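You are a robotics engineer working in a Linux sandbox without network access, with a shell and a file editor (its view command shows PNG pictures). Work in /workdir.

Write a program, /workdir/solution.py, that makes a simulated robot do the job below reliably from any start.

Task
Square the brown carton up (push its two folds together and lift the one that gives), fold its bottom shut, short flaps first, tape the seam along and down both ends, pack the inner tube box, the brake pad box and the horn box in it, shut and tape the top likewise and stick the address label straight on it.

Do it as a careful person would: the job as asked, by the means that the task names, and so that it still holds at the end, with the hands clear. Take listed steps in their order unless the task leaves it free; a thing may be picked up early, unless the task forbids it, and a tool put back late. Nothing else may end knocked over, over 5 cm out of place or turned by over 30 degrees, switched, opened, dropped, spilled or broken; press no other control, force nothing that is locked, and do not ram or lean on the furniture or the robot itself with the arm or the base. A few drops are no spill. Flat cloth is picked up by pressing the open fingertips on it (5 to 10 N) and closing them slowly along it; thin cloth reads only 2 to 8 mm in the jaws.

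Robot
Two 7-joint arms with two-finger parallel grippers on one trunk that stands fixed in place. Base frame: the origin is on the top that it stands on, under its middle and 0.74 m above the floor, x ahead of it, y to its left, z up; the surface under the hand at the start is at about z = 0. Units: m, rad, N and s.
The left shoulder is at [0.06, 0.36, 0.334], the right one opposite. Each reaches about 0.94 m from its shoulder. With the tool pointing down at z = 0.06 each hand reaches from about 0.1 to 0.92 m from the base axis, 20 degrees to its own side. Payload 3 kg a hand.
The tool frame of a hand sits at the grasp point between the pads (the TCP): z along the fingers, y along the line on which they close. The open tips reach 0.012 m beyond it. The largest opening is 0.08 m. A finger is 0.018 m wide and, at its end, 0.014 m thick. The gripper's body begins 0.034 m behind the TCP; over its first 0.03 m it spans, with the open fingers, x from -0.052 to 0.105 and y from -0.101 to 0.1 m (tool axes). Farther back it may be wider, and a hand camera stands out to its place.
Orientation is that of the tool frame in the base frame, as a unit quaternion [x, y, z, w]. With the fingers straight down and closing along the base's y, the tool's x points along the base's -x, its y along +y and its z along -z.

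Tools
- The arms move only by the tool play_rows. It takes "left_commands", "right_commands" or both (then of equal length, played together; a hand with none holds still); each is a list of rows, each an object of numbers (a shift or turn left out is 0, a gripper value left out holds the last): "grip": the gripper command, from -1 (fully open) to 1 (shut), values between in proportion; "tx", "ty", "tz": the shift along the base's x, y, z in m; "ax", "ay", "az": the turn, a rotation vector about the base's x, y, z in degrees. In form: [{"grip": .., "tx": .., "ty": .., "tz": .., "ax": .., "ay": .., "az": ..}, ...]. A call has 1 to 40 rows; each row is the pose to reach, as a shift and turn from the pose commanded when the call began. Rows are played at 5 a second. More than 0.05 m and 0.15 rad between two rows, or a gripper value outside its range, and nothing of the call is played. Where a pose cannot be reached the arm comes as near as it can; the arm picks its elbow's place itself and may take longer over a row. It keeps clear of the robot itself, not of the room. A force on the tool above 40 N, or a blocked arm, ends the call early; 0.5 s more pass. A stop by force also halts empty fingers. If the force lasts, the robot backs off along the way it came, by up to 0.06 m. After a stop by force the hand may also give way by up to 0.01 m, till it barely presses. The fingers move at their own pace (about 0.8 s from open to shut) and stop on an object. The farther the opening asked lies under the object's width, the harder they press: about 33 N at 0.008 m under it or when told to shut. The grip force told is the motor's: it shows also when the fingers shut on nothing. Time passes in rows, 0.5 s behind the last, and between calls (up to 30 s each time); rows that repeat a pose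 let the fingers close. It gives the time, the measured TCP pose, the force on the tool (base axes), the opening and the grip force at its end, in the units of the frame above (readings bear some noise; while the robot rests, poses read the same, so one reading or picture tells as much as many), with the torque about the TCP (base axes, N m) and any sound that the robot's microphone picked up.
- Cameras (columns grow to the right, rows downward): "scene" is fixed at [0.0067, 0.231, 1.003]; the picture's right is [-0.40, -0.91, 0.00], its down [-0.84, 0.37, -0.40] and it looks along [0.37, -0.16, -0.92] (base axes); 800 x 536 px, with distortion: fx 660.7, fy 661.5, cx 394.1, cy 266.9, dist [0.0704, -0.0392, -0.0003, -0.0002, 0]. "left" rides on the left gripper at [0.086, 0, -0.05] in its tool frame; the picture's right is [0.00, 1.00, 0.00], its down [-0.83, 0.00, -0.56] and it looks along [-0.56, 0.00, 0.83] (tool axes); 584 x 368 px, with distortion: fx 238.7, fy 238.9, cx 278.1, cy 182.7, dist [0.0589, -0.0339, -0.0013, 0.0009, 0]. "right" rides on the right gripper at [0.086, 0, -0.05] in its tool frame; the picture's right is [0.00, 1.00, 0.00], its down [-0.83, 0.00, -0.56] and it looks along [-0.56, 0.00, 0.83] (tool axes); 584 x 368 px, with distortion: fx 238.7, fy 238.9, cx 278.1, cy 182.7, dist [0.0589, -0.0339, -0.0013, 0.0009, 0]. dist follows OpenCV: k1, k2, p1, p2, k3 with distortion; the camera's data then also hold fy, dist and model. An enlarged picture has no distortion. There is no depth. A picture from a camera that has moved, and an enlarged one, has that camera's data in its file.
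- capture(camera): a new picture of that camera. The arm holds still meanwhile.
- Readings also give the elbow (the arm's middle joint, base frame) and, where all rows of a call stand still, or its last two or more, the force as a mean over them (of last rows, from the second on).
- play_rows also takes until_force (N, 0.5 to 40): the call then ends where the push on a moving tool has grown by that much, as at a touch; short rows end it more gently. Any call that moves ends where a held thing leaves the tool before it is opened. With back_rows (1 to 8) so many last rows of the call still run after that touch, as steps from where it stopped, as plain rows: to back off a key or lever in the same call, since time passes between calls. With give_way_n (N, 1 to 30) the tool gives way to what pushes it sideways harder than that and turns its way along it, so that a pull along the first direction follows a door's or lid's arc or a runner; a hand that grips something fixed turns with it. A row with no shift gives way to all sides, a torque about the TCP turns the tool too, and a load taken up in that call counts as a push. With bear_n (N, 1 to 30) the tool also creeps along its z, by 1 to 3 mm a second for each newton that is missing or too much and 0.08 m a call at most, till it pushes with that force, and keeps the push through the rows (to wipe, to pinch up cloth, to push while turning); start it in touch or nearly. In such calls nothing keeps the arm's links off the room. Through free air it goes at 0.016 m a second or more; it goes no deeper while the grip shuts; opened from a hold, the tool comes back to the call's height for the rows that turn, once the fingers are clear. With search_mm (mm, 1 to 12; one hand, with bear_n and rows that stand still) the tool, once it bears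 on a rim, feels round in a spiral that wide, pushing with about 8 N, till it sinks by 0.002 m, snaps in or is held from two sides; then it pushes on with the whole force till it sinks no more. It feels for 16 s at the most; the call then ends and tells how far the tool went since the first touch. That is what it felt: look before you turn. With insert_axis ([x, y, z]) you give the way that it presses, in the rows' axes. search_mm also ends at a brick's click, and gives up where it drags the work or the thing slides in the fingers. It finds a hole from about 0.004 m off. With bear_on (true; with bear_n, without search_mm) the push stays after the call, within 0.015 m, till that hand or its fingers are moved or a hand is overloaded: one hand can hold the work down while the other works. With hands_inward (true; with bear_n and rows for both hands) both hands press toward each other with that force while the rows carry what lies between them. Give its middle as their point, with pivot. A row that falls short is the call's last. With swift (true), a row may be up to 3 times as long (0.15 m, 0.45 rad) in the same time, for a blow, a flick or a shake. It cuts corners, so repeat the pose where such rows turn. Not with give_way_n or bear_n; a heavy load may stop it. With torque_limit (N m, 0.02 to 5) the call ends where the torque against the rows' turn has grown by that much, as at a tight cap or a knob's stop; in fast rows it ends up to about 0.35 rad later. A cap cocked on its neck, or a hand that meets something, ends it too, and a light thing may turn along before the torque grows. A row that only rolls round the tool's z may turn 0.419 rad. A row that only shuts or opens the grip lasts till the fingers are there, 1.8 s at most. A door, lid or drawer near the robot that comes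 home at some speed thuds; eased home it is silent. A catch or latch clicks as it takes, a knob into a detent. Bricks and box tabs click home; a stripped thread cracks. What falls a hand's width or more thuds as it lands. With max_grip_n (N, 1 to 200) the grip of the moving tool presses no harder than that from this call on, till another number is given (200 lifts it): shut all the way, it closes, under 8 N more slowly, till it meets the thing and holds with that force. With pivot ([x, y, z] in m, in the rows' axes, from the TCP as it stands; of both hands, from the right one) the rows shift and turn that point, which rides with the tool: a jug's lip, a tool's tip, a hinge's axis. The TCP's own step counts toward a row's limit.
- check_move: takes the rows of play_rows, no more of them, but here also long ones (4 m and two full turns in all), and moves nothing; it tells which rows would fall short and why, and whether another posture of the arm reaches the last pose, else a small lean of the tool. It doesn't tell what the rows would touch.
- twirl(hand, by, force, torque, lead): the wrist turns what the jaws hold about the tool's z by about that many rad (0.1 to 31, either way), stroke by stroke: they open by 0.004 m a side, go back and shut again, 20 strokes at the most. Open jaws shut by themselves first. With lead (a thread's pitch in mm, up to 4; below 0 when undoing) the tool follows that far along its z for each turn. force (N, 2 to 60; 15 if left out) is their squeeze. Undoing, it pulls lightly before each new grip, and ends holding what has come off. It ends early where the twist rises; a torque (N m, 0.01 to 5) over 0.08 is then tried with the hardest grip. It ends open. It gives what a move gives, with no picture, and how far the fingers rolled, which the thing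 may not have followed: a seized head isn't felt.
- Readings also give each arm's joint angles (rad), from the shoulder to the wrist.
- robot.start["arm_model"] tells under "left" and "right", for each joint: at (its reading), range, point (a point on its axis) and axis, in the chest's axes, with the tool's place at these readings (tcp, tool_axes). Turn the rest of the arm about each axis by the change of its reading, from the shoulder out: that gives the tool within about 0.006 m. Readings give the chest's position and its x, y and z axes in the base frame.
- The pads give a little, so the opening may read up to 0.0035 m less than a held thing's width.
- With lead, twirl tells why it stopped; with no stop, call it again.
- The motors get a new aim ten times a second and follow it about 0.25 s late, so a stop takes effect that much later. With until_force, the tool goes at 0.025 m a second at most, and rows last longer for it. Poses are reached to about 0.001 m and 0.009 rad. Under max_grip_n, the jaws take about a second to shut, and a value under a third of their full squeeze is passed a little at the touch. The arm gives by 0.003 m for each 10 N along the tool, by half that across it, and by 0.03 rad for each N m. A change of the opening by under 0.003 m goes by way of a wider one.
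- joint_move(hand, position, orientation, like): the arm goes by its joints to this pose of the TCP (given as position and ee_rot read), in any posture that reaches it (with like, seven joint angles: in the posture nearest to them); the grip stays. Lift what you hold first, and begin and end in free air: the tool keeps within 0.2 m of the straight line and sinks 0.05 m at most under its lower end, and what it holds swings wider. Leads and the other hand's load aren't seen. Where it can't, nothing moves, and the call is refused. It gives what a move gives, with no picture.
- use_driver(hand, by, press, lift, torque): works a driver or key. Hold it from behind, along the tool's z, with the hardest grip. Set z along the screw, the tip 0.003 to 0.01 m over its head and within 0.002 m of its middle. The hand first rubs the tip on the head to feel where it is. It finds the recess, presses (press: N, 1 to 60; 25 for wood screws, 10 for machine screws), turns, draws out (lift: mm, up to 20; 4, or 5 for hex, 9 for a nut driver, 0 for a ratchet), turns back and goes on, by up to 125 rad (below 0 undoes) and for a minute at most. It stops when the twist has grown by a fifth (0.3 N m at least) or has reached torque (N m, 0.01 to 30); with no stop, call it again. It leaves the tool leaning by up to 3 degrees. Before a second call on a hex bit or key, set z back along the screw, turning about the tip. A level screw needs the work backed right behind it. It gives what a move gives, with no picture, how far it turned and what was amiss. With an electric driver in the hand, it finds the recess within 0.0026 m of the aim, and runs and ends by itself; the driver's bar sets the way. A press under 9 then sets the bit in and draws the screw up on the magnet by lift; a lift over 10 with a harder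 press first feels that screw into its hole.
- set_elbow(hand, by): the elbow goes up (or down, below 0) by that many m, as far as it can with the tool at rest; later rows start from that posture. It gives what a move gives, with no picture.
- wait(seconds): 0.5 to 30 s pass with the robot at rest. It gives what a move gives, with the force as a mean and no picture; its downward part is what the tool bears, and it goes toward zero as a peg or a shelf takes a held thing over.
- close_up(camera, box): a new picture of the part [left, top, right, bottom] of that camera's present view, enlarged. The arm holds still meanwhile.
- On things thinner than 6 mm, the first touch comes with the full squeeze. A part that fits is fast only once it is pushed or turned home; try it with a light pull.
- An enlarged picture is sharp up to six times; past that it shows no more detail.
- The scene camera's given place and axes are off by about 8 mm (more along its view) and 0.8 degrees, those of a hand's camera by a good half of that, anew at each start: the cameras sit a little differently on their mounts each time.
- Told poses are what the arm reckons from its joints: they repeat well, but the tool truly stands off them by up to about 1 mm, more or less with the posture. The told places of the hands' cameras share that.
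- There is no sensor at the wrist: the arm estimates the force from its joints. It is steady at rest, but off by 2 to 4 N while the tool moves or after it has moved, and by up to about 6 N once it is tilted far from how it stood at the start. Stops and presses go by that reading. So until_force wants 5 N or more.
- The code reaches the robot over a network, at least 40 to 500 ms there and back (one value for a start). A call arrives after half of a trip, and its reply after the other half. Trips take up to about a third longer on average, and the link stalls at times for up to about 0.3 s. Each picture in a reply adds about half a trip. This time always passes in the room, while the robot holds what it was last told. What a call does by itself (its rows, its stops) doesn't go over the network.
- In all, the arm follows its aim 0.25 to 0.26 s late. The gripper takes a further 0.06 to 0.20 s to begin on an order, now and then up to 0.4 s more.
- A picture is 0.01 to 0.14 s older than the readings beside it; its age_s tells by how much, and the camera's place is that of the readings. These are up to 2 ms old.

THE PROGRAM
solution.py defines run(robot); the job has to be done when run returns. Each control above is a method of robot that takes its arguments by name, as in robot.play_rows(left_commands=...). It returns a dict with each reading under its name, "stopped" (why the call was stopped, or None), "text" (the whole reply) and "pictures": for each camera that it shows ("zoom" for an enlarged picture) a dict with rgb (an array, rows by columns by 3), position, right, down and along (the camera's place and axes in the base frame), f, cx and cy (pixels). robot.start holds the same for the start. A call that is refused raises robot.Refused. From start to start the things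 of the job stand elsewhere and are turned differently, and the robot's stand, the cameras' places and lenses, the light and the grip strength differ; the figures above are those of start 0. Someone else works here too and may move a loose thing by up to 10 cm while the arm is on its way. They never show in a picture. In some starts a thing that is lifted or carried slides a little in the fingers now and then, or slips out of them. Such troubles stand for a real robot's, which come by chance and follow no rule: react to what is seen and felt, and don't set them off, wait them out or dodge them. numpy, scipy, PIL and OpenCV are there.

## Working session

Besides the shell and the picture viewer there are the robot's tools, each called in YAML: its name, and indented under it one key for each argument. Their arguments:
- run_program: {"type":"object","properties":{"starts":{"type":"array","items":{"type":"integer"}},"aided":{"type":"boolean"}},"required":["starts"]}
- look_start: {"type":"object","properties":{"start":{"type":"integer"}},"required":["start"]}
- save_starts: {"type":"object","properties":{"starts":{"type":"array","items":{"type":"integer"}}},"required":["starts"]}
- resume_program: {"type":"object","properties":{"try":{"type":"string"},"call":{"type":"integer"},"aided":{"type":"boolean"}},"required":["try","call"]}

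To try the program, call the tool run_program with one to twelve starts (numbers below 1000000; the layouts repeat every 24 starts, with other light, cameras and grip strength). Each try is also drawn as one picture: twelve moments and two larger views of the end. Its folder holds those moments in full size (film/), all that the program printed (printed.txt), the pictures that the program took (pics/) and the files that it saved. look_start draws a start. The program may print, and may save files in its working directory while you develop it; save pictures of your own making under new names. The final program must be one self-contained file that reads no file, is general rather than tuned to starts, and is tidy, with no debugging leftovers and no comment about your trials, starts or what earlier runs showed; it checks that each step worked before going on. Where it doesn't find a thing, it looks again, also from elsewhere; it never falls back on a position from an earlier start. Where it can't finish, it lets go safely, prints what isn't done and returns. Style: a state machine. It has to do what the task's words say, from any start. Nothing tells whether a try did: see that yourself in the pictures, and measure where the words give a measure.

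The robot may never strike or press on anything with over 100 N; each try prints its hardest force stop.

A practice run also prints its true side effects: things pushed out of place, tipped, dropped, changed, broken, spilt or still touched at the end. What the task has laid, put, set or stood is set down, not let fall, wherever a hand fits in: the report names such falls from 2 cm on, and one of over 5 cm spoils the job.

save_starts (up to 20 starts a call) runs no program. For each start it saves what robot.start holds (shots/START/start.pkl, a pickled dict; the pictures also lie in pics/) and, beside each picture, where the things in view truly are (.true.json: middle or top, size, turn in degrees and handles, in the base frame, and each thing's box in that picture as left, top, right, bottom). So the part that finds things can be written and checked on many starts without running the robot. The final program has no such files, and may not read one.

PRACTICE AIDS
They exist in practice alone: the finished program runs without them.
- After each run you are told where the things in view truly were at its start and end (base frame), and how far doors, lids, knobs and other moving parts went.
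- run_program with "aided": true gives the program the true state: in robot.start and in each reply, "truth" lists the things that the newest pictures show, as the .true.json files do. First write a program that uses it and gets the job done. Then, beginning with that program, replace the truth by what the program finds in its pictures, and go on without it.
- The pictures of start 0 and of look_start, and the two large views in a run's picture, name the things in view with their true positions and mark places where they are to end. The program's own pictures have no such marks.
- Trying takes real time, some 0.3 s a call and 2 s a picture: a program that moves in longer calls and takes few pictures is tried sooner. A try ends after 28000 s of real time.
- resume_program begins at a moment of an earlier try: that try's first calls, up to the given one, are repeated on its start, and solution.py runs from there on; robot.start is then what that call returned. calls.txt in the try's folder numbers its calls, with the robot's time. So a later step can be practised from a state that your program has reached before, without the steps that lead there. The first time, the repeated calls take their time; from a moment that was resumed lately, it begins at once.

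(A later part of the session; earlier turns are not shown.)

```bash
cd /workdir; cat src/nav.py src/things.py
```

```text
class Trouble(Exception):
    """A step did not work."""


def other(hand):
    return HANDS[hand == "left"]


def nearest(postures, chains):
    return np.linalg.norm(postures[:, None] - np.array([chain[-1] for chain in chains]), axis=-1).argmin(1)


class Mover(Arms):
    """Arms that know the room: they choose postures and swing between them without touching anything."""

    def __init__(self, robot):
        super().__init__(robot)
        self.blocks = {}
        self.load = {h: [] for h in HANDS}
        self.busy = set()
        self.random = np.random.default_rng(0)

    def others(self, hand):
        h = other(hand)
        return balls(h, self.joints(h), self.load[h] + FINGER_BALLS)[:2]

    def free_room(self, hand, q):
        """The room (..., kinds) that postures leave in free air, fingers and load included."""
        load = self.load[hand] + FINGER_BALLS
        c, r, _ = balls(hand, q, load)
        room = clearances(hand, q, self.blocks, self.others(hand), load, free=True)
        room["joints"], room["self"] = room["joints"] + 0.02, room["self"] + 0.01
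        return np.stack(list(room.values()) + [(c[..., 5:, 2] - r[5:]).min(-1)], -1)

    def fit(self, hand, path, blocks, others, until):
        """Some unlike ways (steps, n, 7) for an arm to follow a tool path, and the room that each leaves."""
        q = postures(hand, path[0], 0.06)
        q = q[least(clearances(hand, q, blocks, others, self.load[hand])) > -0.02] if len(q) else q
        if not len(q):
            return None, np.full(1, -1.0)
        track = follow(hand, q, path)
        room = clearances(hand, track, blocks, others, self.load[hand])
        if others is not None:
            room["other arm"][until:] = 1
        room = least(room).min(0)
        keep = []
        for i in np.argsort(-room):
            if len(keep) < 12 and all(np.abs(q[i] - q[k]).max() > 0.12 for k in keep):
                keep.append(i)
        return track[:, keep], room[keep]

    def choose(self, options, touching=(), instead=None, enough=0.025, tries=12, shared=None):
        """The best of several plans, each a tool path for one hand or both; earlier plans win a tie.

        Gives the room that it leaves, the plan and the postures along it. The fingers may touch the
        things named in touching, and instead replaces blocks (None: leaves one out). A busy arm stays
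        where it is, with shared for only so many waypoints.
        """
        blocks = {name: block for name, block in {**self.blocks, **(instead or {})}.items() if block is not None}
        ranked = [(min([3 * min(hand_room(w, blocks, touching).values()) for w in dense(plan).values()]
                       + [1.5 * hands_apart(plan)]), plan) for plan in options]
        ranked.sort(key=lambda entry: -min(entry[0], enough))
        best = (-1.0, None, None)
        for limit, plan in ranked[:tries]:
            if min(limit, enough) <= best[0]:
                break
            tracks, room, cost = {}, np.full((1, 1), limit), 0
            for hand, path in dense(plan).items():
                others = None if other(hand) in plan else self.others(hand) if other(hand) in self.busy \
                    else balls(other(hand), PARKED, FINGER_BALLS)[:2]
                until = len(dense({hand: plan[hand][:shared]})[hand])
                tracks[hand], margin = self.fit(hand, path, blocks, others, until)
                shape = (-1, 1) if hand == "left" else (1, -1)
                room = np.minimum(room, margin.reshape(shape))
                if room.max() <= best[0]:
                    break
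                cost = cost + np.linalg.norm(tracks[hand][0] - self.joints(hand), axis=1).reshape(shape)
            else:
                if len(plan) > 1:
                    apart = arms_apart(tracks["left"][:, :, None], tracks["right"][:, None], self.load)
                    room = np.minimum(room, apart.min(0))
                pick = np.unravel_index((np.minimum(room, enough) + 0.2 * room - 0.002 * cost).argmax(), room.shape)
                if room[pick] > best[0]:
                    best = (min(room[pick], enough), plan, {h: t[:, pick[HANDS.index(h)]] for h, t in tracks.items()})
        return best

    def line_free(self, hand, a, b, need):
        """Whether straight joint paths from a to b (both (..., 7)) leave the room needed."""
        t = np.linspace(0, 1, 25).reshape((-1,) + (1,) * max(np.ndim(a), np.ndim(b)))
        q = a + (b - a) * t
        tcp = links(q)[-1][0]
        stray = np.linalg.norm(tcp - tcp[0] - (tcp[-1] - tcp[0]) * t, axis=-1).max(0) > 0.19
        sinks = tcp[..., 2].min(0) < np.minimum(tcp[0, ..., 2], tcp[-1, ..., 2]) - 0.045
        return ~stray & ~sinks & (self.free_room(hand, q) >= need).all((0, -1))

    def route(self, hand, goal, wish):
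        """Postures to swing through, the goal last: two trees of straight legs grow till they meet."""
        start = self.joints(hand)
        need = np.minimum(wish, self.free_room(hand, np.array([start, goal])).min(0) - 0.003)
        if self.line_free(hand, start, goal, need):
            return [goal]
        trees = [[[start]], [[goal]]]
        for i in range(80):
            grown, facing = trees[i % 2], trees[1 - i % 2]
            need = np.minimum(need, wish + 0.005 - i / 4000)
            aims = start + (goal - start) * self.random.uniform(0, 1, (40, 1))
            aims = np.clip(aims + self.random.normal(0, 0.5 + i / 80, (40, 7)), JOINT_LO + 0.1, JOINT_HI - 0.1)
            stems = [grown[k] for k in nearest(aims, grown)]
            roots = np.array([chain[-1] for chain in stems])
            tips = roots + (aims - roots) * self.random.uniform(0.1, 0.7, (40, 1))
            good = self.line_free(hand, roots, tips, need) & (self.free_room(hand, tips) > need + 0.005).all(-1)
            new = [stems[k] + [tips[k]] for k in np.flatnonzero(good)]
            if not new:
                continue
            grown += new
            mates = [facing[k] for k in nearest(tips[good], facing)]
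            met = self.line_free(hand, tips[good], np.array([chain[-1] for chain in mates]), need)
            found = [self.shorten(hand, (new[k] + mates[k][::-1])[::-1 if i % 2 else 1], need)
                     for k in np.flatnonzero(met)[:5]]
            if found:
                return min(found, key=lambda c: np.linalg.norm(np.diff(c, axis=0), axis=1).sum() + len(c))[1:]
        return None

    def shorten(self, hand, chain, need):
        out, i = [chain[0]], 0
        while i < len(chain) - 1:
            free = self.line_free(hand, chain[i], np.array(chain[i + 1:]), need)
            i += 1 + max(np.flatnonzero(free), default=0)
            out.append(chain[i])
        return out

    def travel(self, hand, pose, goal):
        """Swing through free air to a pose, in the posture goal."""
        if np.abs(goal - self.joints(hand)).max() < 0.25 and np.linalg.norm(pose.p - self.aim[hand].p) < 0.03:
            return self.go(**{hand: pose.moved(0)})
        for wish in (0.028, 0.04, 0.05, 0.025):
            chain = self.route(hand, goal, wish)
            try:
                for q in chain or ():
                    self.check(self.swing(hand, pose if q is chain[-1] else forward(hand, q), q))
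                if chain:
                    return
            except self.robot.Refused:
                self.sync(hand)
            if other(hand) not in self.busy and not self.parked(other(hand)):
                self.busy.add(hand)
                try:
                    self.park(other(hand))
                finally:
                    self.busy.discard(hand)
            else:
                self.move(**{hand: self.aim[hand].moved(0.03 * Z)})
        raise Trouble("the %s arm finds no way" % hand)

    def check(self, stop):
        if stop:
            raise Trouble(stop)

    def go(self, **how):
        """A move that has to reach its end."""
        self.check(self.move(**how))

    def parked(self, hand):
        return np.abs(self.joints(hand) - PARKED).max() < 0.2

    def park(self, hand):
        if not self.parked(hand):
            self.travel(hand, forward(hand, PARKED), PARKED)

    def enter(self, plan, tracks):
        """Bring the hands to the start of a plan, the one first that has more room there."""
        room = {h: ball_gap(*balls(h, t[::3], self.load[h])[:2], *self.others(h)) for h, t in tracks.items()}
        order = sorted(plan, key=lambda h: -room[h][0])
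        first = order[0]
        if other(first) not in self.busy and (room[first][0] if len(plan) > 1 else room[first].min()) < 0.05:
            self.park(other(first))
        self.travel(first, plan[first][0], tracks[first][0])
        if len(plan) > 1:
            self.busy.add(first)
            try:
                self.travel(order[1], plan[order[1]][0], tracks[order[1]][0])
            finally:
                self.busy.discard(first)

    def approach(self, options, need=0.0, **limits):
        """Go to the start of the best plan, in postures that can follow it; gives that plan."""
        room, plan, tracks = self.choose(options, **limits)
        if room < need:
            raise Trouble("it is out of reach")
        self.enter(plan, tracks)
        return plan


# The carton: half its outer length, height and width, its flaps' length, and how far out and up they are hinged.
HALF = vec(0.119, 0.053, 0.084)
FLAP, CARD = 0.0815, 0.004
HINGE = {"short": (0.117, 0.047), "long": (0.082, 0.051)}
SIDES = np.array([X, Z, -X, -Z])
FLAT = 2.0
# The carton's axes as it lies at first, stands on its top, lies on its back and stands on its bottom.
LYING, INVERTED, ON_BACK, UPRIGHT = (turn(Z, rad(-90)) @ turn(X, rad(a)) for a in (0, -90, 0, 90))


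class Carton(Thing):
    """The carton: its middle, its axes (along, toward its top, across), the angle in its corners and those of its flaps.

    flaps[end][side] is 0 in line with the wall and 90 shut; end 0 is the bottom, and the sides go as in SIDES.
    """

    def __init__(self, p, R, corner=90.0, flaps=np.zeros((2, 4))):
        self.corner, self.flaps = corner, np.array(flaps, float)
        slant = vec(math.cos(rad(corner)), 0, math.sin(rad(corner)))
        parts = []
        for side, sign in enumerate((1, 1, -1, -1)):
            middle, along, half = (0.08 * sign * slant, X, 0.115) if side % 2 else (0.115 * sign * X, slant, 0.08)
            out = np.cross(along, Y) * sign * (1 if side % 2 else -1)
            height = HINGE["long" if side % 2 else "short"][1]
            wall = cuboid((-half - 0.001, 0, -height), (half + 0.001, CARD, height))
            parts.append(middle + wall @ np.array([along, out, Y]))
            for up, angle in zip((-Y, Y), np.radians(self.flaps[:, side])):
                way = up * math.cos(angle) - out * math.sin(angle)
                plate = cuboid((0.002 - half, -CARD / 2, 0), (half - 0.002, CARD / 2, FLAP))
                parts.append(middle + out * CARD / 2 + up * height + plate @ np.array([along, np.cross(along, way), way]))
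        super().__init__(parts, "brown", None, p, R)
        self.p[2] -= self.corners()[:, 2].min()
        self.end = int(self.R[2, 1] > 0)
        self.slack = vec(0.05, 0.05, 0.5, 0.1 if corner < 4 else 3, *[8 if abs(self.R[2, 1]) > 0.5 else 0.5] * 4)

    def varied(self, change):
        flaps = self.flaps.copy()
        flaps[self.end] += change[4:]
        return Carton(self.p + vec(*change[:2], 0), turn(Z, change[2]) @ self.R, self.corner + change[3], flaps)

    @property
    def along(self):
        """The way of the seam, toward the robot's right."""
        return self.R[:, 0]

    @property
    def across(self):
        """The level way across the seam, away from the robot."""
        return np.cross(Z, self.along)

    def top(self, along=0.0, across=0.0, over=0.0):
        return self.p + along * self.along + across * self.across + (HALF[1] + over) * Z

    def hinge(self, kind, out):
        return self.p + out * HINGE[kind][0] + Z * HINGE[kind][1]

    def angle(self, out):
        """The angle of the upper flap on the side out."""
        return self.flaps[self.end, (SIDES @ self.R.T @ out).argmax()]

    def pair(self, kind):
        return self.flaps[self.end, int(kind == "long")::2]

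    def folded(self, **angles):
        """The carton with its upper short or long flaps at these angles."""
        flaps = self.flaps.copy()
        for kind, angle in angles.items():
            flaps[self.end, int(kind == "long")::2] = angle
        return Carton(self.p, self.R, self.corner, flaps)

    def body(self):
        """Its walls as a block, short of their rim."""
        return Block(self.p - 0.02 * Z, self.R, 2 * HALF)

    def resting(self, p, R, lift=0.0):
        """The carton at p and turned to R, with its lowest corner this high over the table."""
        new = Carton(p, R, self.corner, self.flaps)
        new.p[2] += lift
        return new

    def rolled(self, way, angle):
        """The carton tipped by angle degrees toward way, over its lowest edge on that side."""
        block = self.block()
        edge = block.p * (1, 1, 0) + way * (np.abs(way @ block.R) @ block.size / 2)
        R = turn(np.cross(Z, way), rad(angle))
        return self.placed(edge + R @ (self.p - edge), R @ self.R)

    def between(self, goal, count, lift=0.0):
        """Stages from here to goal, both included, with the lowest corner this high over the table."""
        stages = [Pose(self.p, self.R).toward(Pose(goal.p, goal.R), t) for t in np.linspace(0, 1, count)]
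        return [self.resting(stage.p, stage.R, lift) for stage in stages]


def disc(x, y, radius, z):
    angles = np.arange(12) * math.pi / 6
    return np.column_stack([x + radius * np.cos(angles), y + radius * np.sin(angles), np.full(12, z)])


def solid(low, high):
    return Block((vec(*low) + high) / 2, np.eye(3), vec(*high) - low)


def box(size, colour):
    return Thing([cuboid(-vec(*size) / 2, vec(*size) / 2)], colour, "not table", Z * size[2] / 2)


BOXES = {"inner tube box": box((0.105, 0.052, 0.05), "green"), "brake pad box": box((0.07, 0.046, 0.03), "red"),
         "horn box": box((0.075, 0.055, 0.045), "blue")}

# The tape gun lies on its side; its frame sits in the roller, with x along the handle. Its hub and handle are red.
GUN = Thing([disc(-0.103, 0.06, 0.038, 0.025), cuboid((-0.293, 0.023, -0.015), (-0.168, 0.0438, 0.015))], "red",
            p=0.029 * Z)
GUN.solids = {"gun roll": solid((-0.156, 0.007, -0.029), (-0.05, 0.113, 0.029)),
              "gun head": solid((-0.06, -0.012, -0.029), (0.013, 0.05, 0.029)),
              "gun handle": solid((-0.295, 0.02, -0.029), (-0.15, 0.047, 0.016))}

# The label's near end (-y) overhangs its feeder.
LABEL = Thing([cuboid((-0.038, -0.057, 0), (0.038, 0.057, 0.0002))], "white", p=0.0755 * Z)
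LABEL.solids = {"feeder": solid((-0.06, -0.036, -0.0755), (0.06, 0.085, 0))}

# The leaflet leans back; the lower part of its face is enough to place it.
LEAFLET = Thing([np.array([(x, -0.095 + 0.608 * z, z) for x in (a, a + 0.042) for z in (0, 0.06)])
                 for a in np.arange(-0.21, 0.2, 0.042)], "white", "not table")
LEAFLET.beside = [(x, -0.11, 0) for x in np.linspace(-0.2, 0.2, 30)] + [(x, -0.08, 0.025) for x in (-0.23, 0.23)] * 6
LEAFLET.solids = {"leaflet": Block((0, 0.03, 0.102), turn(X, rad(58.7)), (0.43, 0.31, 0.1))}
```

```bash
cd /workdir; cat src/plans.py
```

```text
def leaning(tip, out, tilt, camera=1):
    """Shut fingers that lean toward out, their inner edge at tip; the camera is on the outer side or (-1) the inner."""
    R = lean(out, tilt, camera * out)
    return Pose(tip - R @ vec(-0.009 * camera, 0, 0.012), R, SHUT)


def touch(point, normal, R, grip=SHUT):
    """Fingers with axes R that touch a face, the middle of their tips over point."""
    return Pose(point + normal * (np.abs(normal @ R) @ (0.009, 0.014, 0)) - 0.012 * R[:, 2], R, grip)


def raised(pose, height):
    return pose.moved(height * Z, pose.grip)


def drag_plans(start, goal):
    """Both hands press on the flat carton and shift it."""
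    plans = []
    for across, tilt, left, right in itertools.product((0.02, 0.09), (0, 12), (1, -1), (1, -1)):
        plan = {}
        for hand, side, camera in (("left", -1, left), ("right", 1, right)):
            R = lean(side * X, tilt, side * camera * X)
            press = touch(vec(0.135 * side, across, 0.003 + 0.0015 * side - start.p[2] - 0.0005), Z, R)
            poses = [press.on(stage.p, stage.R) for stage in start.between(goal, 3)]
            plan[hand] = [raised(poses[0], 0.1), raised(poses[0], 0.015)] + poses + [raised(poses[-1], 0.1)]
        plans.append(plan)
    return plans


def square_plan(carton, shift, across=-0.02, camera=-1):
    """The fingers push the folds together and the right one lifts its fold, on to where the carton will stay square."""
    along = carton.along
    fold = carton.p * (1, 1, 0) - (0.115 + 0.08 * math.cos(rad(carton.corner))) * along + across * carton.across

    def stage(corner, press, over=0.0):
        c, s = math.cos(rad(corner)), math.sin(rad(corner))
        foot = fold + shift * (1 - max(c, 0)) * along
        height = np.interp(corner, (40, 50, 60, 70), (0.0035, 0.004, 0.008, 0.016))
        wall = max(0, height - 0.006) * c / s - CARD * s * (corner > 45)
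        return (leaning(foot + (press + wall) * along + height * Z, -along, np.interp(corner, (40, 75), (8, 32))),
                leaning(foot + (0.23 + 0.16 * c - press) * along + (0.003 + over + 0.16 * s) * Z, along, 8, camera))

    start = max(FLAT, carton.corner)
    rising = [stage(start, -0.01)] + [stage(a, np.interp(a, (12, 35), (0.007, 0.002)))
                                      for a in (start, 6, 12, 20, 30, 40, 50, 60, 70, 80, 90, 96) if a >= start]
    left, right = map(list, zip(*rising))
    left += [left[-1].moved(-0.01 * along), left[-1].moved(0.14 * (Z - along))]
    right += [stage(100, 0, -0.001)[1]] * 2 + [stage(a, 0, (a - 110) * 1e-4)[1] for a in (110, 120, 128, 133.5)]
    right += [stage(a, -0.003, 0.008)[1] for a in (125, 110, 95, 80)]
    return {"left": [raised(left[0], 0.1), raised(left[0], 0.02)] + left,
            "right": [raised(right[0], 0.1), raised(right[0], 0.02)] + right + [right[-1].moved(0.04 * (along + Z))]}


def overfolded(carton, shift):
    return Carton(carton.p + (shift - 0.08 * math.cos(rad(carton.corner)) - 0.056) * carton.along, carton.R, 134)


def clamp_plan(stages, turned, point, up, tilt):
    """Both hands clamp the end walls and take the carton through stages, themselves turning as the stages in turned."""
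    start, goal, plan = stages[0], stages[-1], {}
    point = point + X * point[2] / math.tan(rad(start.corner))
    for hand, out in zip(HANDS, (-X, X)):
        R = tool(-out * math.sin(rad(tilt)) - up * math.cos(rad(tilt)), out)
        poses = [Pose(stage.at(*point + (HALF[0] - 0.003) * out) - like.R @ R @ vec(-0.009, 0, 0.012), like.R @ R, SHUT)
                 for stage, like in zip(stages, turned)]
        first, last = poses[0].moved(start.R @ out * 0.02, SHUT), poses[-1].moved(goal.R @ out * 0.015, SHUT)
        plan[hand] = [raised(first, 0.06), first] + poses + [last, raised(last, 0.06)]
    return plan


def shift_plans(start, goal):
    stages = start.between(goal, 3)
    point = np.round(start.R[2] + start.R[0]) * (0, 0.022, 0.05)
    return [clamp_plan(stages, stages, point, start.R.T @ turn(-start.along, rad(away)) @ Z, tilt)
            for away in (10, 25, 0, 40) for tilt in (20, 14)]


def turn_plans(start, goal, leans):
    """A quarter turn: the hands turn only a part of the way, and the carton rolls through the rest between them."""
    back = -unit(goal.R @ start.R[2] * (1, 1, 0))
    landing = [goal.rolled(back, angle) for angle in (25, 17, 8, 0)]
    air = [start] + start.between(landing[0], 5, 0.015)
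    return [clamp_plan(air + landing, air + landing[:1] * 4, np.round(start.R[2] + goal.R[2]) * (0, height, 0.05),
                       start.R.T @ turn(-start.along, rad(away)) @ Z, tilt)
            for away in leans for tilt in (20, 10) for height in (0.025, 0.015)]


def tip_plans(start, goal):
    """One hand takes the upper long flap of the lying carton between its fingers and tips the carton upright."""
    point = vec(0, HINGE["long"][1] + FLAP - 0.018, HINGE["long"][0])
    rolling = [start.rolled(-start.R[:, 1], angle) for angle in np.linspace(0, 45, 5)]
    plans = []
    for hand, camera in itertools.product(HANDS[::-1], (1, -1)):
        R = tool(-Y, camera * X)
        first = Pose(start.at(*point), rolling[-1].R @ R, gap(0.06))
        near = first.moved(0.04 * start.R[:, 1], first.grip)
        poses = [raised(near, 0.05), near, first]
        poses += [Pose(stage.at(*point), first.R, gap(0.01 + 0.036 * math.sin(rad(45 - 11.25 * k))))
                  for k, stage in enumerate(rolling)]
        poses += [Pose(stage.at(*point), stage.R @ R, SHUT) for stage in rolling[-1].between(goal, 5, 0.001)]
        plans.append({hand: poses + [poses[-1].moved(0, gap(0.03)), poses[-1].moved(0.07 * Z, gap(0.03))]})
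    return plans


def on_flap(hinge, out, angle, reach, R, face=1):
    """Fingers on a flap's outer face (or -1, its inner one), reach from the hinge, with the flap folded in by angle."""
    c, s = math.cos(rad(angle)), math.sin(rad(angle))
    normal, way = face * (out * c + Z * s), Z * c - out * s
    if normal @ R[:, 2] > 0:
        side = unit(normal - R[:, 2] * (normal @ R[:, 2]))
        return touch(hinge + FLAP * way + (FLAP - reach) * R[:, 2] + CARD / 2 * side, side, R)
    return touch(hinge + reach * way + CARD / 2 * normal, normal, R)


def spread_plans(carton, kind, till):
    """Both hands bend a pair of flaps outward."""
    u, v = carton.along, carton.across
    if kind == "short":
        ways = [{hand: (out, lean(unit(tilt * out + away * v), math.hypot(tilt, away), out))
                 for hand, out in zip(HANDS, (-u, u))} for tilt, away in ((15, 0), (15, 10), (10, 20))]
    else:
        ways = [{hand: (-v, lean(-v, near, -camera * v)), other(hand): (v, lean(v, far, v))} for (near, far), camera, hand
                in itertools.product(((12, 25), (5, 30), (20, 20), (12, 12)), (-1, 1), HANDS)]
    plans = []
    for way in ways:
        plan = {}
        for hand in HANDS:
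            out, R = way[hand]
            first = max(carton.pair(kind).max(), 0) + 10
            arc = [on_flap(carton.hinge(kind, out), out, a, 0.06, R, -1) for a in (first, 0, -20, -40, -60, -80, -95, -till)]
            plan[hand] = [raised(arc[0], 0.06)] + arc + [arc[-3], arc[-4], raised(arc[-5], 0.05)]
        plans.append(plan)
    return plans


def short_plans(carton, till):
    """Both hands fold the short flaps in, and on past level so that they stay down."""
    first = min(carton.pair("short").min(), 0) - 6
    angles = [first] + [a for a in (-45, -30, -15, 0, 20, 40, 60, 75, 90, 105, 115) if a > first + 5] + [till]
    plans = []
    for tilt, away in ((15, 0), (10, 0), (20, 0), (15, 6), (10, 10)):
        plan = {}
        for hand, out in zip(HANDS, (-carton.along, carton.along)):
            R = lean(unit(tilt * out + away * carton.across), math.hypot(tilt, away), out)
            arc = [on_flap(carton.hinge("short", out), out, a, np.interp(a, (-20, 20, 90), (0.06, 0.054, 0.036)), R)
                   for a in angles]
            entry = arc[0].moved(0.01 * out, SHUT)
            plan[hand] = [raised(entry, 0.07), entry] + arc + [arc[-4], raised(arc[-4], 0.13)]
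        plans.append(plan)
    return plans


def long_arc(carton, out, along, back, tilt, camera):
    """The way of fingers that close a long flap, leaning more and more toward back."""
    hinge = carton.hinge("long", out) + along * carton.along
    first = np.clip(carton.angle(out) - 20, -85, -50)
    arc = [on_flap(hinge, out, a, np.interp(a, (0, 60), (0.066, 0.054)),
                   lean(back, np.interp(a, (-20, 70), (-4, tilt)), camera * back))
           for a in (first, -45, -25, 0, 20, 40, 60, 75, 88)]
    arc[0] = arc[0].moved(0.01 * (out + Z), SHUT)
    return [raised(arc[0], 0.08)] + arc


def far_plans(carton):
    """The left hand holds both short flaps down while the right one closes the far long flap over them."""
    v = carton.across
    press = Pose(carton.top(0, -0.055, -0.006), tool(-Z, -v), OPEN)
    left = [raised(press, height) for height in (0.1, 0, 0, 0, 0, 0, 0, 0.01, 0.01, 0.02, 0.02, 0.11)]
    plans = []
    for tilt, aside, along in itertools.product((40, 50), (0, -25, 25), (-0.04, -0.06)):
        far = long_arc(carton, v, along, turn(Z, rad(aside)) @ v, tilt, 1)
        plans.append({"left": left, "right": far[:1] + far[:-1] + [raised(far[-1], -0.007)] * 2})
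    return plans


def near_plans(carton):
    """The left hand closes the near long flap and then holds both, a finger on each."""
    v = carton.across
    plans = []
    for tilt, aside, along, camera in ((25, 30, 0.055, -1), (10, 30, 0.055, -1), (10, -30, 0.065, -1), (20, -35, 0.07, -1),
                                       (25, 30, 0.055, 1), (10, 30, 0.055, 1), (10, -50, 0.07, 1), (25, 50, 0.06, 1)):
        near = long_arc(carton, -v, along, turn(Z, rad(aside)) @ -v, tilt, camera)
        plans.append({"left": near + [near[-1].moved(d, OPEN) for d in (0, 0.033 * v, 0.033 * v - 0.0075 * Z)]})
    return plans


# The hand on the gun's handle, in the gun's frame, and balls that cover the gun in the hand's.
GRIP = Pose((-0.187, 0.0335, 0.002), lean(X, 12, -X))
GUN_LOAD = [(*GRIP.R.T @ (vec(x, y, 0) - GRIP.p), radius) for x, y, radius in
            ((0, 0, 0.03), (-0.04, 0.025, 0.035), (-0.103, 0.06, 0.06), (-0.22, 0.0335, 0.022), (-0.25, 0.0335, 0.022),
             (-0.28, 0.0335, 0.022))]
# The roller's way, in legs: along the seam, over the carton's top, and the handle's angle to the way of travel.
TAPING = {"come": [(-0.161, 0.06, 95), (-0.151, -0.05, 95)],
          "stick": [(-0.125, -0.05, 95)],
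          "climb": [(-0.125, 0, 95), (-0.129, 0.01, 95), (-0.119, 0.009, 92), (-0.08, 0.007, 92)],
          "cross": [(-0.04, 0.007, 88), (0, 0.007, 80), (0.04, 0.007, 68), (0.08, 0.007, 55), (0.105, 0.007, 44)],
          "descend": [(0.119, 0.008, 38), (0.13, 0.008, 34), (0.137, 0.002, 30), (0.137, -0.012, 28),
                      (0.127, -0.012, 28), (0.127, -0.055, 28)],
          "cut": [(0.127, -0.055, 48), (0.13, -0.055, 56)],
          "leave": [(0.16, -0.055, 56), (0.18, 0.03, 56)]}


def gun_pose(carton, along, over, angle):
    handle = carton.along * math.cos(rad(angle)) + Z * math.sin(rad(angle))
    R = np.column_stack([-handle, np.cross(handle, carton.across), carton.across])
    return GRIP.on(carton.top(along, 0, over), R)


def gun_path(gun):
    """From over the gun, down onto its handle, and up with it."""
    grasp = GRIP.on(gun.p, gun.R)
    return [grasp.moved(-0.07 * grasp.R[:, 2], OPEN), grasp.moved(0, OPEN), grasp.moved(0.03 * Z),
            grasp.moved(0.1 * Z + 0.04 * X)]


# How each box goes in: along and across the seam, its roll, the hand's pitch, and the height of its middle.
PACKING = {"inner tube box": (-0.06, 0.007, -25, 18, 0.047), "brake pad box": (0.005, 0.005, 2, 15, 0.032),
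           "horn box": (0.058, -0.009, 17, 6, 0.045)}
BOX_LOAD = [(x, 0, 0.022, 0.036) for x in (-0.025, 0.025)]


def box_grasp(thing, x, pitch):
    return Pose(thing.p + Z * (thing.p[2] - 0.003), lean(-x, pitch, x), OPEN)


def pick_plans(thing, skews, pitches):
    plans = []
    for skew, pitch, hand, sign in itertools.product(skews, pitches, HANDS, (1, -1)):
        grasp = box_grasp(thing, sign * turn(Z, rad(skew)) @ thing.R[:, 0], pitch)
        plans.append({hand: [raised(grasp, 0.08), grasp, raised(grasp, 0.13)]})
    return plans


def pack_plans(carton, name, hand):
    along, across, roll, pitch, height = PACKING[name]
    rolled = turn(-carton.across, rad(roll))
    plans = []
    for x in (carton.across, -carton.across):
        middle = carton.p * (1, 1, 0) + along * carton.along + across * x + height * Z
        pose = Pose(middle + rolled @ Z * (BOXES[name].p[2] - 0.003), rolled @ lean(-x, pitch, x))
        plans.append({hand: [raised(pose, 0.17), raised(pose, 0.05), pose]})
    return plans


def scoop_plans(label):
    """The lower finger lifts the label's free end into line with the fingers, and they close on it."""
    way, plans = label.R[:, 1], []
    end = label.at(0, -0.057, 0)
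    for slope, camera in itertools.product(map(rad, (60, 55, 65, 70)), (1, -1)):
        down, over = way * math.cos(slope) - Z * math.sin(slope), way * math.sin(slope) + Z * math.cos(slope)
        R = tool(down, camera * np.cross(Z, way))
        stages = [(end - 0.012 * way - 0.004 * Z, 0.06), (end - 0.003 * way - 0.004 * Z, 0.06)]
        stages += [(end + 0.038 * (way * (1 - math.cos(a)) + Z * math.sin(a)), width)
                   for a, width in zip(np.linspace(0, slope, 5), (0.06, 0.06, 0.05, 0.02, 0))]
        poses = [Pose(point + 0.002 * down + width / 2 * over, R, gap(width)) for point, width in stages]
        plans.append({"left": [raised(poses[0], 0.06)] + poses
                      + [raised(poses[-1], 0.03), poses[-1].moved(0.12 * Z - 0.02 * way)]})
    return plans


def lay_plans(carton):
    """The left hand lays the label down from its far end on, and lets go once the right one presses that end."""
    u, slope, plans = carton.along, rad(55), []
    down, over = u * math.cos(slope) - Z * math.sin(slope), u * math.sin(slope) + Z * math.cos(slope)
    for across, camera, tilt, side in itertools.product((0.04, -0.04), (1, -1), (20, 35), (1, -1)):
        end = carton.top(0.065, across)
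        tips = [end - 0.1 * down + height * Z for height in (0.06, 0.02, 0)]
        tips += [end - (0.1 - bent + bent * math.sin(slope) / slope) * u + bent * (1 - math.cos(slope)) / slope * Z
                 for bent in (0.1, 0.045)]
        left = [Pose(tip - 0.012 * down, tool(down, camera * carton.across)) for tip in tips]
        left += [left[-1]] * 2 + [left[-1].moved(d, gap(0.02)) for d in (
            0.01 * over, 0.01 * over - 0.015 * u, 0.01 * over - 0.04 * u + 0.01 * Z, 0.06 * Z - 0.05 * u)]
        press = touch(end - 0.02 * u, Z, lean(u, tilt, side * u))
        away = press.moved(0.09 * Z + 0.05 * u, SHUT)
        plans.append({"left": left, "right": [away] * 5 + [raised(press, 0.02)] + [raised(press, -0.003)] * 5 + [away]})
    return plans


def press_plans(label):
    """Two fingertips press the label down, from one end to the other."""
    plans = []
    for hand, tilt, camera in itertools.product(HANDS[::-1], (0, 15), (1, -1)):
        way = label.R[:, 1] * np.sign(label.R[1, 1] * SHOULDER[hand][1])
        presses = [touch(label.p + along * way, Z, lean(way, tilt, camera * way), gap(0.034))
                   for along in np.linspace(0.046, -0.046, 5) * -np.sign(way[1])]
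        plans.append({hand: [raised(presses[0], 0.06)] + [raised(press, height) for press in presses
                                                          for height in (0.008, -0.003, -0.003, 0.008)]
                      + [raised(presses[-1], 0.06)]})
    return plans
```

```bash
cd /workdir; cat src/job.py
```

```text
SPOT_X = 0.268
# The angles that the flaps are bent to, and those at which they come to rest.
SPREAD = {"long": (106, -53), "short": (120, -62)}
OVERFOLD = ((132, 68), (122, 59))


def room_to(blocks, points):
    return min(block.distance(points).min() for block in blocks)


def hand_points(plan):
    finger = np.concatenate([FINGER_SKIN, FINGER_SKIN @ MIRROR, HAND_SKIN])
    return np.concatenate([pose.p + finger @ pose.R.T for path in plan.values() for pose in path])


class Handler(Looker):
    """The ways of handling things that several steps share."""

    def __init__(self, robot):
        super().__init__(robot)
        self.held = {}
        self.spot = self.gun_home = None

    def begin(self, name, options, need=0.0, **limits):
        """Go to the start of the best plan for work on a thing, and make sure that the thing is still there."""
        plan = self.approach(options, need, **limits)
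        self.confirm(name, list(plan))
        return plan

    def begin_on_carton(self, options, whole=False, **limits):
        instead = {"carton": self.carton.body() if whole else None}
        return self.begin("carton", options, -0.005, touching=("carton",), instead=instead, **limits)

    def follow(self, plan, *legs):
        """Play a plan in legs, each given by the waypoint that it ends before and the length of its steps."""
        first = 1
        for last, step in legs:
            paths = {h: path[first:last] for h, path in plan.items() if path[first:last]}
            self.go(**paths, step=step, spin=min(0.13, 7 * step), hold=1)
            first = last

    def expect(self, carton, *others):
        """Look whether the carton is now as expected, or like one of the others."""
        self.note("carton", carton)
        return self.find("carton", others=others)

    def centre(self, x=SPOT_X):
        """Shift the carton back to the work spot if it has strayed."""
        carton = self.carton
        turned = carton.yaw + math.pi / 2
        if abs(carton.p[0] - x) > 0.014 or abs(carton.p[1] - self.spot) > 0.03 or abs(turned) > 0.07:
            goal = carton.resting((x, self.spot, 0), turn(Z, -turned) @ carton.R)
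            self.follow(self.begin_on_carton(shift_plans(carton, goal)), (2, 0.02), (3, 0.006), (-1, 0.008), (None, 0.03))
            self.expect(goal)

    def grasp(self, hand, name, load, widths):
        self.grip(hand, SHUT)
        if not widths[0] < self.width(hand) < widths[1]:
            self.grip(hand, OPEN)
            raise Trouble("the fingers missed the " + name)
        self.held[hand], self.load[hand] = name, load
        self.forget(name)

    def holds(self, hand):
        if self.width(hand) < 0.008:
            raise Trouble("the %s has slipped out" % self.held[hand])

    def release(self, hand, grip):
        self.holds(hand)
        self.grip(hand, grip)
        self.load[hand] = []
        del self.held[hand]

    def pick_box(self, name, skews, pitches):
        """Pick a box up; gives the hand."""
        (hand, path), = self.begin(name, pick_plans(self.things[name], skews, pitches), touching=(name,), tries=40).items()
        self.go(**{hand: path[1]}, step=0.02, hold=1)
        self.grasp(hand, name, BOX_LOAD, (0.04, 0.074))
        self.go(**{hand: path[2].moved(0)}, step=0.025)
        self.holds(hand)
        return hand

    def set_box_down(self, hand, keep_clear):
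        """Set the held box on a free place from which it can be packed."""
        name, held = self.held[hand], self.pose(hand).R
        model, was = BOXES[name], self.things[name]
        lengthwise = self.width(hand) > model.block().size[1] + 0.008
        others = [block for key, block in self.blocks.items() if key != "leaflet"]
        places = []
        for x, y in itertools.product(np.arange(0.1, 0.56, 0.03), np.arange(0.2, 0.72, 0.03)):
            out = (vec(x, y, 0) - SHOULDER["left"]) * (1, 1, 0)
            place = model.placed((x, y, model.p[2]), turn(Z, math.atan2(out[1], out[0])))
            around = place.p + 1.5 * (place.points() - place.p)
            if 0.24 < np.linalg.norm(out) < 0.5 and self.blocks["leaflet"].distance(place.p) > 0.15 \
                    and place.block().distance(keep_clear).min() > 0.02 and room_to(others, place.points()) > 0.045 \
                    and self.bare(around[::7] * (1, 1, 0)).mean() > 0.9:
                places.append(place)
        for place in sorted(places, key=lambda t: np.linalg.norm(t.p - was.p))[:12]:
            pitch = math.degrees(math.asin(held[2, 0]))
            plans = []
            for sign in (1, -1):
                pose = box_grasp(place, sign * place.R[:, int(lengthwise)], pitch).moved(0.001 * Z)
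                plans.append({hand: [raised(pose, 0.1), pose]})
            room, plan, tracks = self.choose(plans)
            if room > 0.01 and self.choose(pick_plans(place, (0,), PACKING[name][3:4]))[0] > 0.01:
                self.enter(plan, tracks)
                self.follow(plan, (2, 0.015))
                self.release(hand, OPEN)
                self.note(name, place)
                return self.go(**{hand: plan[hand][0]})
        raise Trouble("there is no free place for the " + name)

    def move_box(self, name, keep_clear):
        self.find(name, ("left",))
        skews = (0, 25, -25) + (90,) * bool(BOXES[name].block().size[0] < 0.072)
        self.set_box_down(self.pick_box(name, skews, (0, 20, -20)), keep_clear)

    def work_zone(self):
        grid = np.meshgrid(np.arange(0.15, 0.43, 0.02), self.spot + np.arange(-0.2, 0.21, 0.02), 0.02)
        return np.stack(grid, -1).reshape(-1, 3)

    def fetch_gun(self):
        gun = self.find("gun", ("right",))
        path = self.begin("gun", [{"right": gun_path(gun)}], -0.01, touching=gun.solids)["right"]
        self.go(right=path[1], step=0.02, hold=1)
        self.grasp("right", "gun", GUN_LOAD, (0.012, 0.028))
        self.go(right=path[2], step=0.01)
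        self.go(right=path[3], step=0.02)
        self.holds("right")

    def lay_gun(self, keep_clear=None):
        """Lay the gun where it was at first, or as near to there as leaves these points clear."""
        reach = 0.036 if keep_clear is None else 0.11
        shifts = [vec(x, y, 0) for x in np.arange(-0.06, 0.061, 0.015) for y in np.arange(0, -0.11, -0.015)]
        places = [self.gun_home.varied((*shift[:2], 0)) for shift in sorted(shifts, key=np.linalg.norm)
                  if np.linalg.norm(shift) < reach]
        base = solid((-0.1, -0.45, 0), (0.135, -0.27, 0.1))
        places = [place for place in places if place is places[0] or base.distance(place.points()).min() > 0.005]
        places = [place for place in places if min(room_to(place.blocks("gun").values(), points) for points in (
            self.carton.points(), self.things["leaflet"].points(), Z[None] if keep_clear is None else keep_clear)) > 0.012]
        plans = [{"right": [pose.moved(0) for pose in gun_path(place)[::-1]]} for place in places]
        plan = self.approach(plans, -0.01, enough=0.015)
        self.follow(plan, (2, 0.02), (3, 0.006))
        self.release("right", OPEN)
        self.note("gun", places[plans.index(plan)])
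        self.go(right=plan["right"][3])

    def hold_carton(self):
        """The left hand holds the carton down behind the gun."""
        u, plans = self.carton.along, []
        for tilt, camera in itertools.product((0, 15), (u, -u)):
            press = touch(self.carton.top(-0.06), Z, lean(-u, tilt, camera), OPEN)
            plans.append({"left": [raised(press, height) for height in (0.07, 0.01, -0.004)]})
        self.follow(self.approach(plans, -0.005, instead={"carton": self.carton.body()}), (2, 0.02), (3, 0.007))

    def lift(self, hand, height=0.09):
        self.busy.discard(hand)
        return self.move(**{hand: self.aim[hand].moved(height * Z)}, step=0.02)


class Job(Handler):
    """The state machine: each state does one step, checks it and gives the name of the next."""

    def __init__(self, robot):
        super().__init__(robot)
        self.to_pack = list(PACKING)

    def survey(self):
        self.blocks = {"leaflet": solid((0.53, -0.4, 0), (0.75, 0.3, 0.27)), "things": solid((0, -0.6, 0), (0.65, 0.8, 0.1))}
        self.go(**{h: self.aim[h].moved(max(0.01, 0.38 - self.aim[h].p[2]) * Z, OPEN) for h in HANDS})
        self.survey_table()
        self.gun_home = self.things["gun"]
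        self.spot = float(np.clip(self.gun_home.at(-0.187, 0.0335, 0)[1] + 0.27, 0, 0.09))
        return "make_room"

    def squaring_places(self):
        """Places for the flat carton, the cheapest first, each with the points that it needs clear and what is on them."""
        carton, movable = self.carton, {"gun": 0.5, **dict.fromkeys(BOXES, 0.12)}
        places = [Carton((x, y, 0), turn(Z, rad(yaw)) @ LYING, carton.corner) for x in (0.33, 0.315, 0.345, 0.3)
                  for y in self.spot + np.arange(-0.16, 0.12, 0.02) for yaw in (0, 6, -6)]
        places += [carton] * bool(0.3 < carton.p[0] < 0.35 and abs(carton.yaw + math.pi / 2) < 0.12)
        ranked = sorted(((0.5 * np.linalg.norm(place.p - carton.p) + 0.1 * (place is not carton)
                          + 2 * abs(place.p[0] - 0.33) + 0.4 * abs(place.yaw + math.pi / 2)
                          + abs(place.p[1] + 0.08 - shift - self.spot), place, shift)
                         for place in places for shift in (0, 0.06, 0.12)), key=lambda entry: entry[0])
        found = []
        for cost, place, shift in ranked:
            if len(found) >= 8 and cost > sorted(entry[0] for entry in found)[7]:
                break
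            plan = square_plan(place, shift)
            points = np.concatenate([hand_points({h: path[2:-2:2] for h, path in plan.items()}),
                                     overfolded(place, shift).points()]
                                    + [stage.points() for stage in carton.between(place, 3)[1:] if place is not carton])
            blocking = [name for name, thing in self.things.items() if name != "carton"
                        and room_to(thing.blocks(name).values(), points) < 0.006
                        or name in BOXES and thing.block().distance(self.work_zone()).min() < 0.01]
            if all(name in movable for name in blocking):
                found.append((cost + sum(movable[name] for name in blocking), place, plan, points, blocking))
        return [entry[1:] for entry in sorted(found, key=lambda entry: entry[0])]

    def make_room(self):
        """Move what is in the way, and bring the flat carton to where both folds can be reached."""
        for place, plan, points, blocking in self.squaring_places():
            gone = {key: None for name in blocking + ["carton"] for key in self.things[name].blocks(name)}
            if self.choose([plan], instead=gone)[0] > 0.008:
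                break
        else:
            raise Trouble("there is no room to square the carton up")
        boxes = [name for name in blocking if name in BOXES]
        if boxes:
            self.move_box(max(boxes, key=lambda name: self.things[name].p[1]), np.concatenate([points, self.work_zone()]))
        elif blocking:
            self.fetch_gun()
            self.lay_gun(points)
        elif place is not self.carton:
            plan = self.begin_on_carton(drag_plans(self.carton, place))
            self.follow(plan, (2, 0.025), (3, 0.004), (5, 0.008), (6, 0.025))
            if np.linalg.norm(self.expect(place, self.carton).p - place.p) > 0.015:
                raise Trouble("the flat carton did not follow the fingers")
            return "square"
        return "make_room" if blocking else "square"

    def square(self):
        carton = self.carton
        others = [block for name, block in self.blocks.items() if name != "carton"]
        shifts = sorted((0, 0.06, 0.12), key=lambda shift: abs(carton.p[1] + 0.08 - shift - self.spot))
        options = [(shift, square_plan(carton, shift, across, camera)) for shift in shifts
                   if room_to(others, overfolded(carton, shift).points()) > 0.002
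                   for across in (-0.02, 0.02) for camera in (-1, 1)]
        plan = self.begin_on_carton([plan for _, plan in options], enough=0.02)
        shift = next(shift for shift, option in options if option is plan)
        self.follow(plan, (2, 0.03), (3, 0.01), (4, 0.003))
        if min(self.force("left") @ -carton.along, self.force("right") @ carton.along) < 3 and carton.corner < 10:
            raise Trouble("the fingers missed the folds")
        lifted = len(plan["left"])
        self.follow({h: path[3:] for h, path in plan.items()}, (lifted - 4, 0.006), (lifted - 3, 0.03), (lifted + 1, 0.006),
                    (None, 0.015))
        middle = carton.p + (shift - 0.08 * math.cos(rad(carton.corner))) * carton.along
        others = [Carton(middle + 0.08 * math.cos(rad(a)) * carton.along, carton.R, a) for a in (FLAT, 20, 45, 65)]
        if self.expect(Carton(middle, carton.R, 86), *others).corner < 78:
            raise Trouble("the carton did not stay square")
        return "invert"

    def quarter_turn(self, R, places, leans):
        start = self.carton
        options = [(goal, plan) for goal in (start.resting((x, self.spot, 0), R) for x in places)
                   for plan in turn_plans(start, goal, leans)]
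        plan = self.begin_on_carton([plan for _, plan in options], tries=20, enough=0.02)
        self.follow(plan, (2, 0.02), (3, 0.006), (4, 0.01), (-6, 0.02), (-2, 0.007), (-1, 0.008), (None, 0.03))
        self.turned(next(goal for goal, option in options if option is plan), start)

    def turned(self, goal, start):
        if abs(self.expect(goal, start).R[2] @ goal.R[2]) < 0.9:
            raise Trouble("the carton did not turn over")

    def invert(self):
        self.quarter_turn(INVERTED, (SPOT_X, SPOT_X + 0.012), (0, 10, -10))
        return "spread_long"

    def spread(self, kind):
        till, rest = SPREAD[kind]
        plan = self.begin_on_carton(spread_plans(self.carton, kind, till), whole=True)
        self.follow(plan, (2, 0.02), (9, 0.008), (None, 0.015))
        if self.expect(self.carton.folded(**{kind: rest}), self.carton).pair(kind).max() > rest + 15:
            raise Trouble("the %s flaps did not stay open" % kind)

    def spread_long(self):
        self.centre()
        self.spread("long")
        return "spread_short" if self.carton.end and self.to_pack else "fold_short"

    def spread_short(self):
        self.centre()
        self.spread("short")
        return "pack"

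    def fold_short(self):
        till, rest = OVERFOLD[self.carton.end]
        plan = self.begin_on_carton(short_plans(self.carton, till), whole=True)
        self.follow(plan, (2, 0.02), (-2, 0.008), (None, 0.02))
        if self.expect(self.carton.folded(short=rest), self.carton).pair("short").min() < 40:
            raise Trouble("the short flaps did not stay in")
        return "fold_long"

    def fold_long(self):
        self.centre()
        carton = self.carton
        plan = self.begin_on_carton(far_plans(carton), whole=True)
        self.follow(plan, (2, 0.01), (11, 0.01), (None, 0.025))
        self.busy = {"right"}
        plan = self.approach(near_plans(carton), -0.005, touching=("carton",), instead={"carton": carton.body()})
        self.follow(plan, (2, 0.02), (-1, 0.01), (None, 0.003))
        self.note("carton", carton.folded(short=90, long=90))
        self.busy = {"left"}
        self.go(right=self.aim["right"].moved(0.08 * Z + 0.04 * X), step=0.02)
        if self.find("carton", ("right",), [carton.folded(short=90)]).pair("long").min() < 75:
            raise Trouble("the long flaps did not close")
        return "tape"

    def tape(self):
        self.fetch_gun()
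        legs = {leg: [gun_pose(self.carton, *stage) for stage in stages] for leg, stages in TAPING.items()}
        self.approach([{"right": sum(legs.values(), [])}], -0.015, shared=7, instead={"carton": self.carton.body()})
        self.go(right=legs["come"][1], step=0.02, hold=1)
        self.heard = ""
        self.go(right=legs["stick"], step=0.005, hold=3)
        self.go(right=legs["climb"], step=0.008, hold=2)
        if "rip" not in self.heard:
            raise Trouble("the tape did not take hold")
        self.busy = {"right"}
        self.lift("left")
        self.park("left")
        self.go(right=legs["cross"], step=0.01, spin=0.05, hold=2)
        self.hold_carton()
        self.go(right=legs["descend"], step=0.006, spin=0.05, hold=1)
        self.go(right=legs["cut"], step=0.008, spin=0.04, hold=1)
        if "snap" not in self.heard:
            raise Trouble("the tape was not cut")
        self.go(right=legs["leave"], left=self.aim["left"].moved(0.08 * Z), step=0.02)
        self.busy = set()
        self.lay_gun()
        return "check_tape"

    def check_tape(self):
        if self.find("carton").pair("long").min() < 75:
            raise Trouble("the flaps have come open")
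        return "label" if self.carton.end else "lay_down"

    def lay_down(self):
        self.quarter_turn(ON_BACK, (0.31, 0.29), (70, 80, 60))
        return "stand_up"

    def stand_up(self):
        start = self.carton
        goal = start.resting((SPOT_X, self.spot, 0), UPRIGHT)
        self.follow(self.begin_on_carton(tip_plans(start, goal)), (3, 0.015), (-2, 0.01), (None, 0.025))
        self.turned(goal, start)
        return "spread_long"

    def pack(self):
        name = self.to_pack[0]
        pitch = PACKING[name][3:4]
        if self.choose(pick_plans(self.find(name, ("left",)), (0,), pitch), (name,))[0] < 0.004:
            self.move_box(name, self.work_zone())
            return "pack"
        hand = self.pick_box(name, (0,), pitch)
        plan = self.approach(pack_plans(self.carton, name, hand), -0.005, instead={"carton": None})
        self.follow(plan, (2, 0.025), (3, 0.01))
        self.release(hand, gap(self.width(hand) + 0.01))
        self.go(**{hand: plan[hand][1]}, step=0.01)
        self.go(**{hand: plan[hand][0]})
        self.to_pack.pop(0)
        self.find("carton")
        return "pack" if self.to_pack else "fold_short"

    def label(self):
        label = self.find("label", ("left",))
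        plan = self.begin("label", scoop_plans(label), -0.005, touching=("feeder",), enough=0.015)
        self.follow(plan, (2, 0.02), (8, 0.004), (9, 0.005), (None, 0.02))
        self.load["left"] = [(0, 0, z, 0.04) for z in (0.03, 0.08)]
        carton = self.carton
        plan = self.approach(lay_plans(carton), -0.005, touching=("carton",), instead={"carton": carton.body()}, tries=20)
        self.follow(plan, (5, 0.005), (6, 0.02), (10, 0.005), (None, 0.02))
        self.load["left"] = []
        end = plan["right"][6].p + 0.012 * plan["right"][6].R[:, 2]
        across = (end - carton.p) @ carton.across
        self.things["stuck label"] = LABEL.placed(carton.top(0, across, 0.0005), turn(Z, carton.yaw + math.pi / 2))
        return "press_label"

    def press_label(self):
        label = self.things["stuck label"]
        plan = self.approach(press_plans(label), -0.005, touching=("carton",))
        self.follow(plan, (2, 0.02), (-1, 0.006), (None, 0.03))
        return "finish"

    def finish(self):
        for hand in HANDS:
            self.park(hand)
        return "done"

    def recover(self):
        """Get the hands clear, and put down what they hold."""
        for hand in HANDS:
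            if hand in self.held and self.width(hand) < 0.008:
                self.note(self.held[hand], self.things[self.held.pop(hand)])
                self.load[hand] = []
            if hand not in self.held:
                self.grip(hand, gap(self.width(hand) + 0.02))
            self.lift(hand)
        for hand, name in list(self.held.items()):
            self.lay_gun() if name == "gun" else self.set_box_down(hand, self.work_zone())
        if self.things:
            self.find("carton")

    def step(self, state):
        return getattr(self, state)()

    def run(self, state="survey"):
        failures = collections.Counter()
        while state != "done":
            try:
                state = self.step(state)
            except (Trouble, self.robot.Refused) as trouble:
                print("%s: %s" % (state, trouble))
                failures[state] += 1
                self.recover()
                if failures[state] > 2:
                    return print("Not done: %s and what follows it." % state)


def run(robot):
    Job(robot).run()
```

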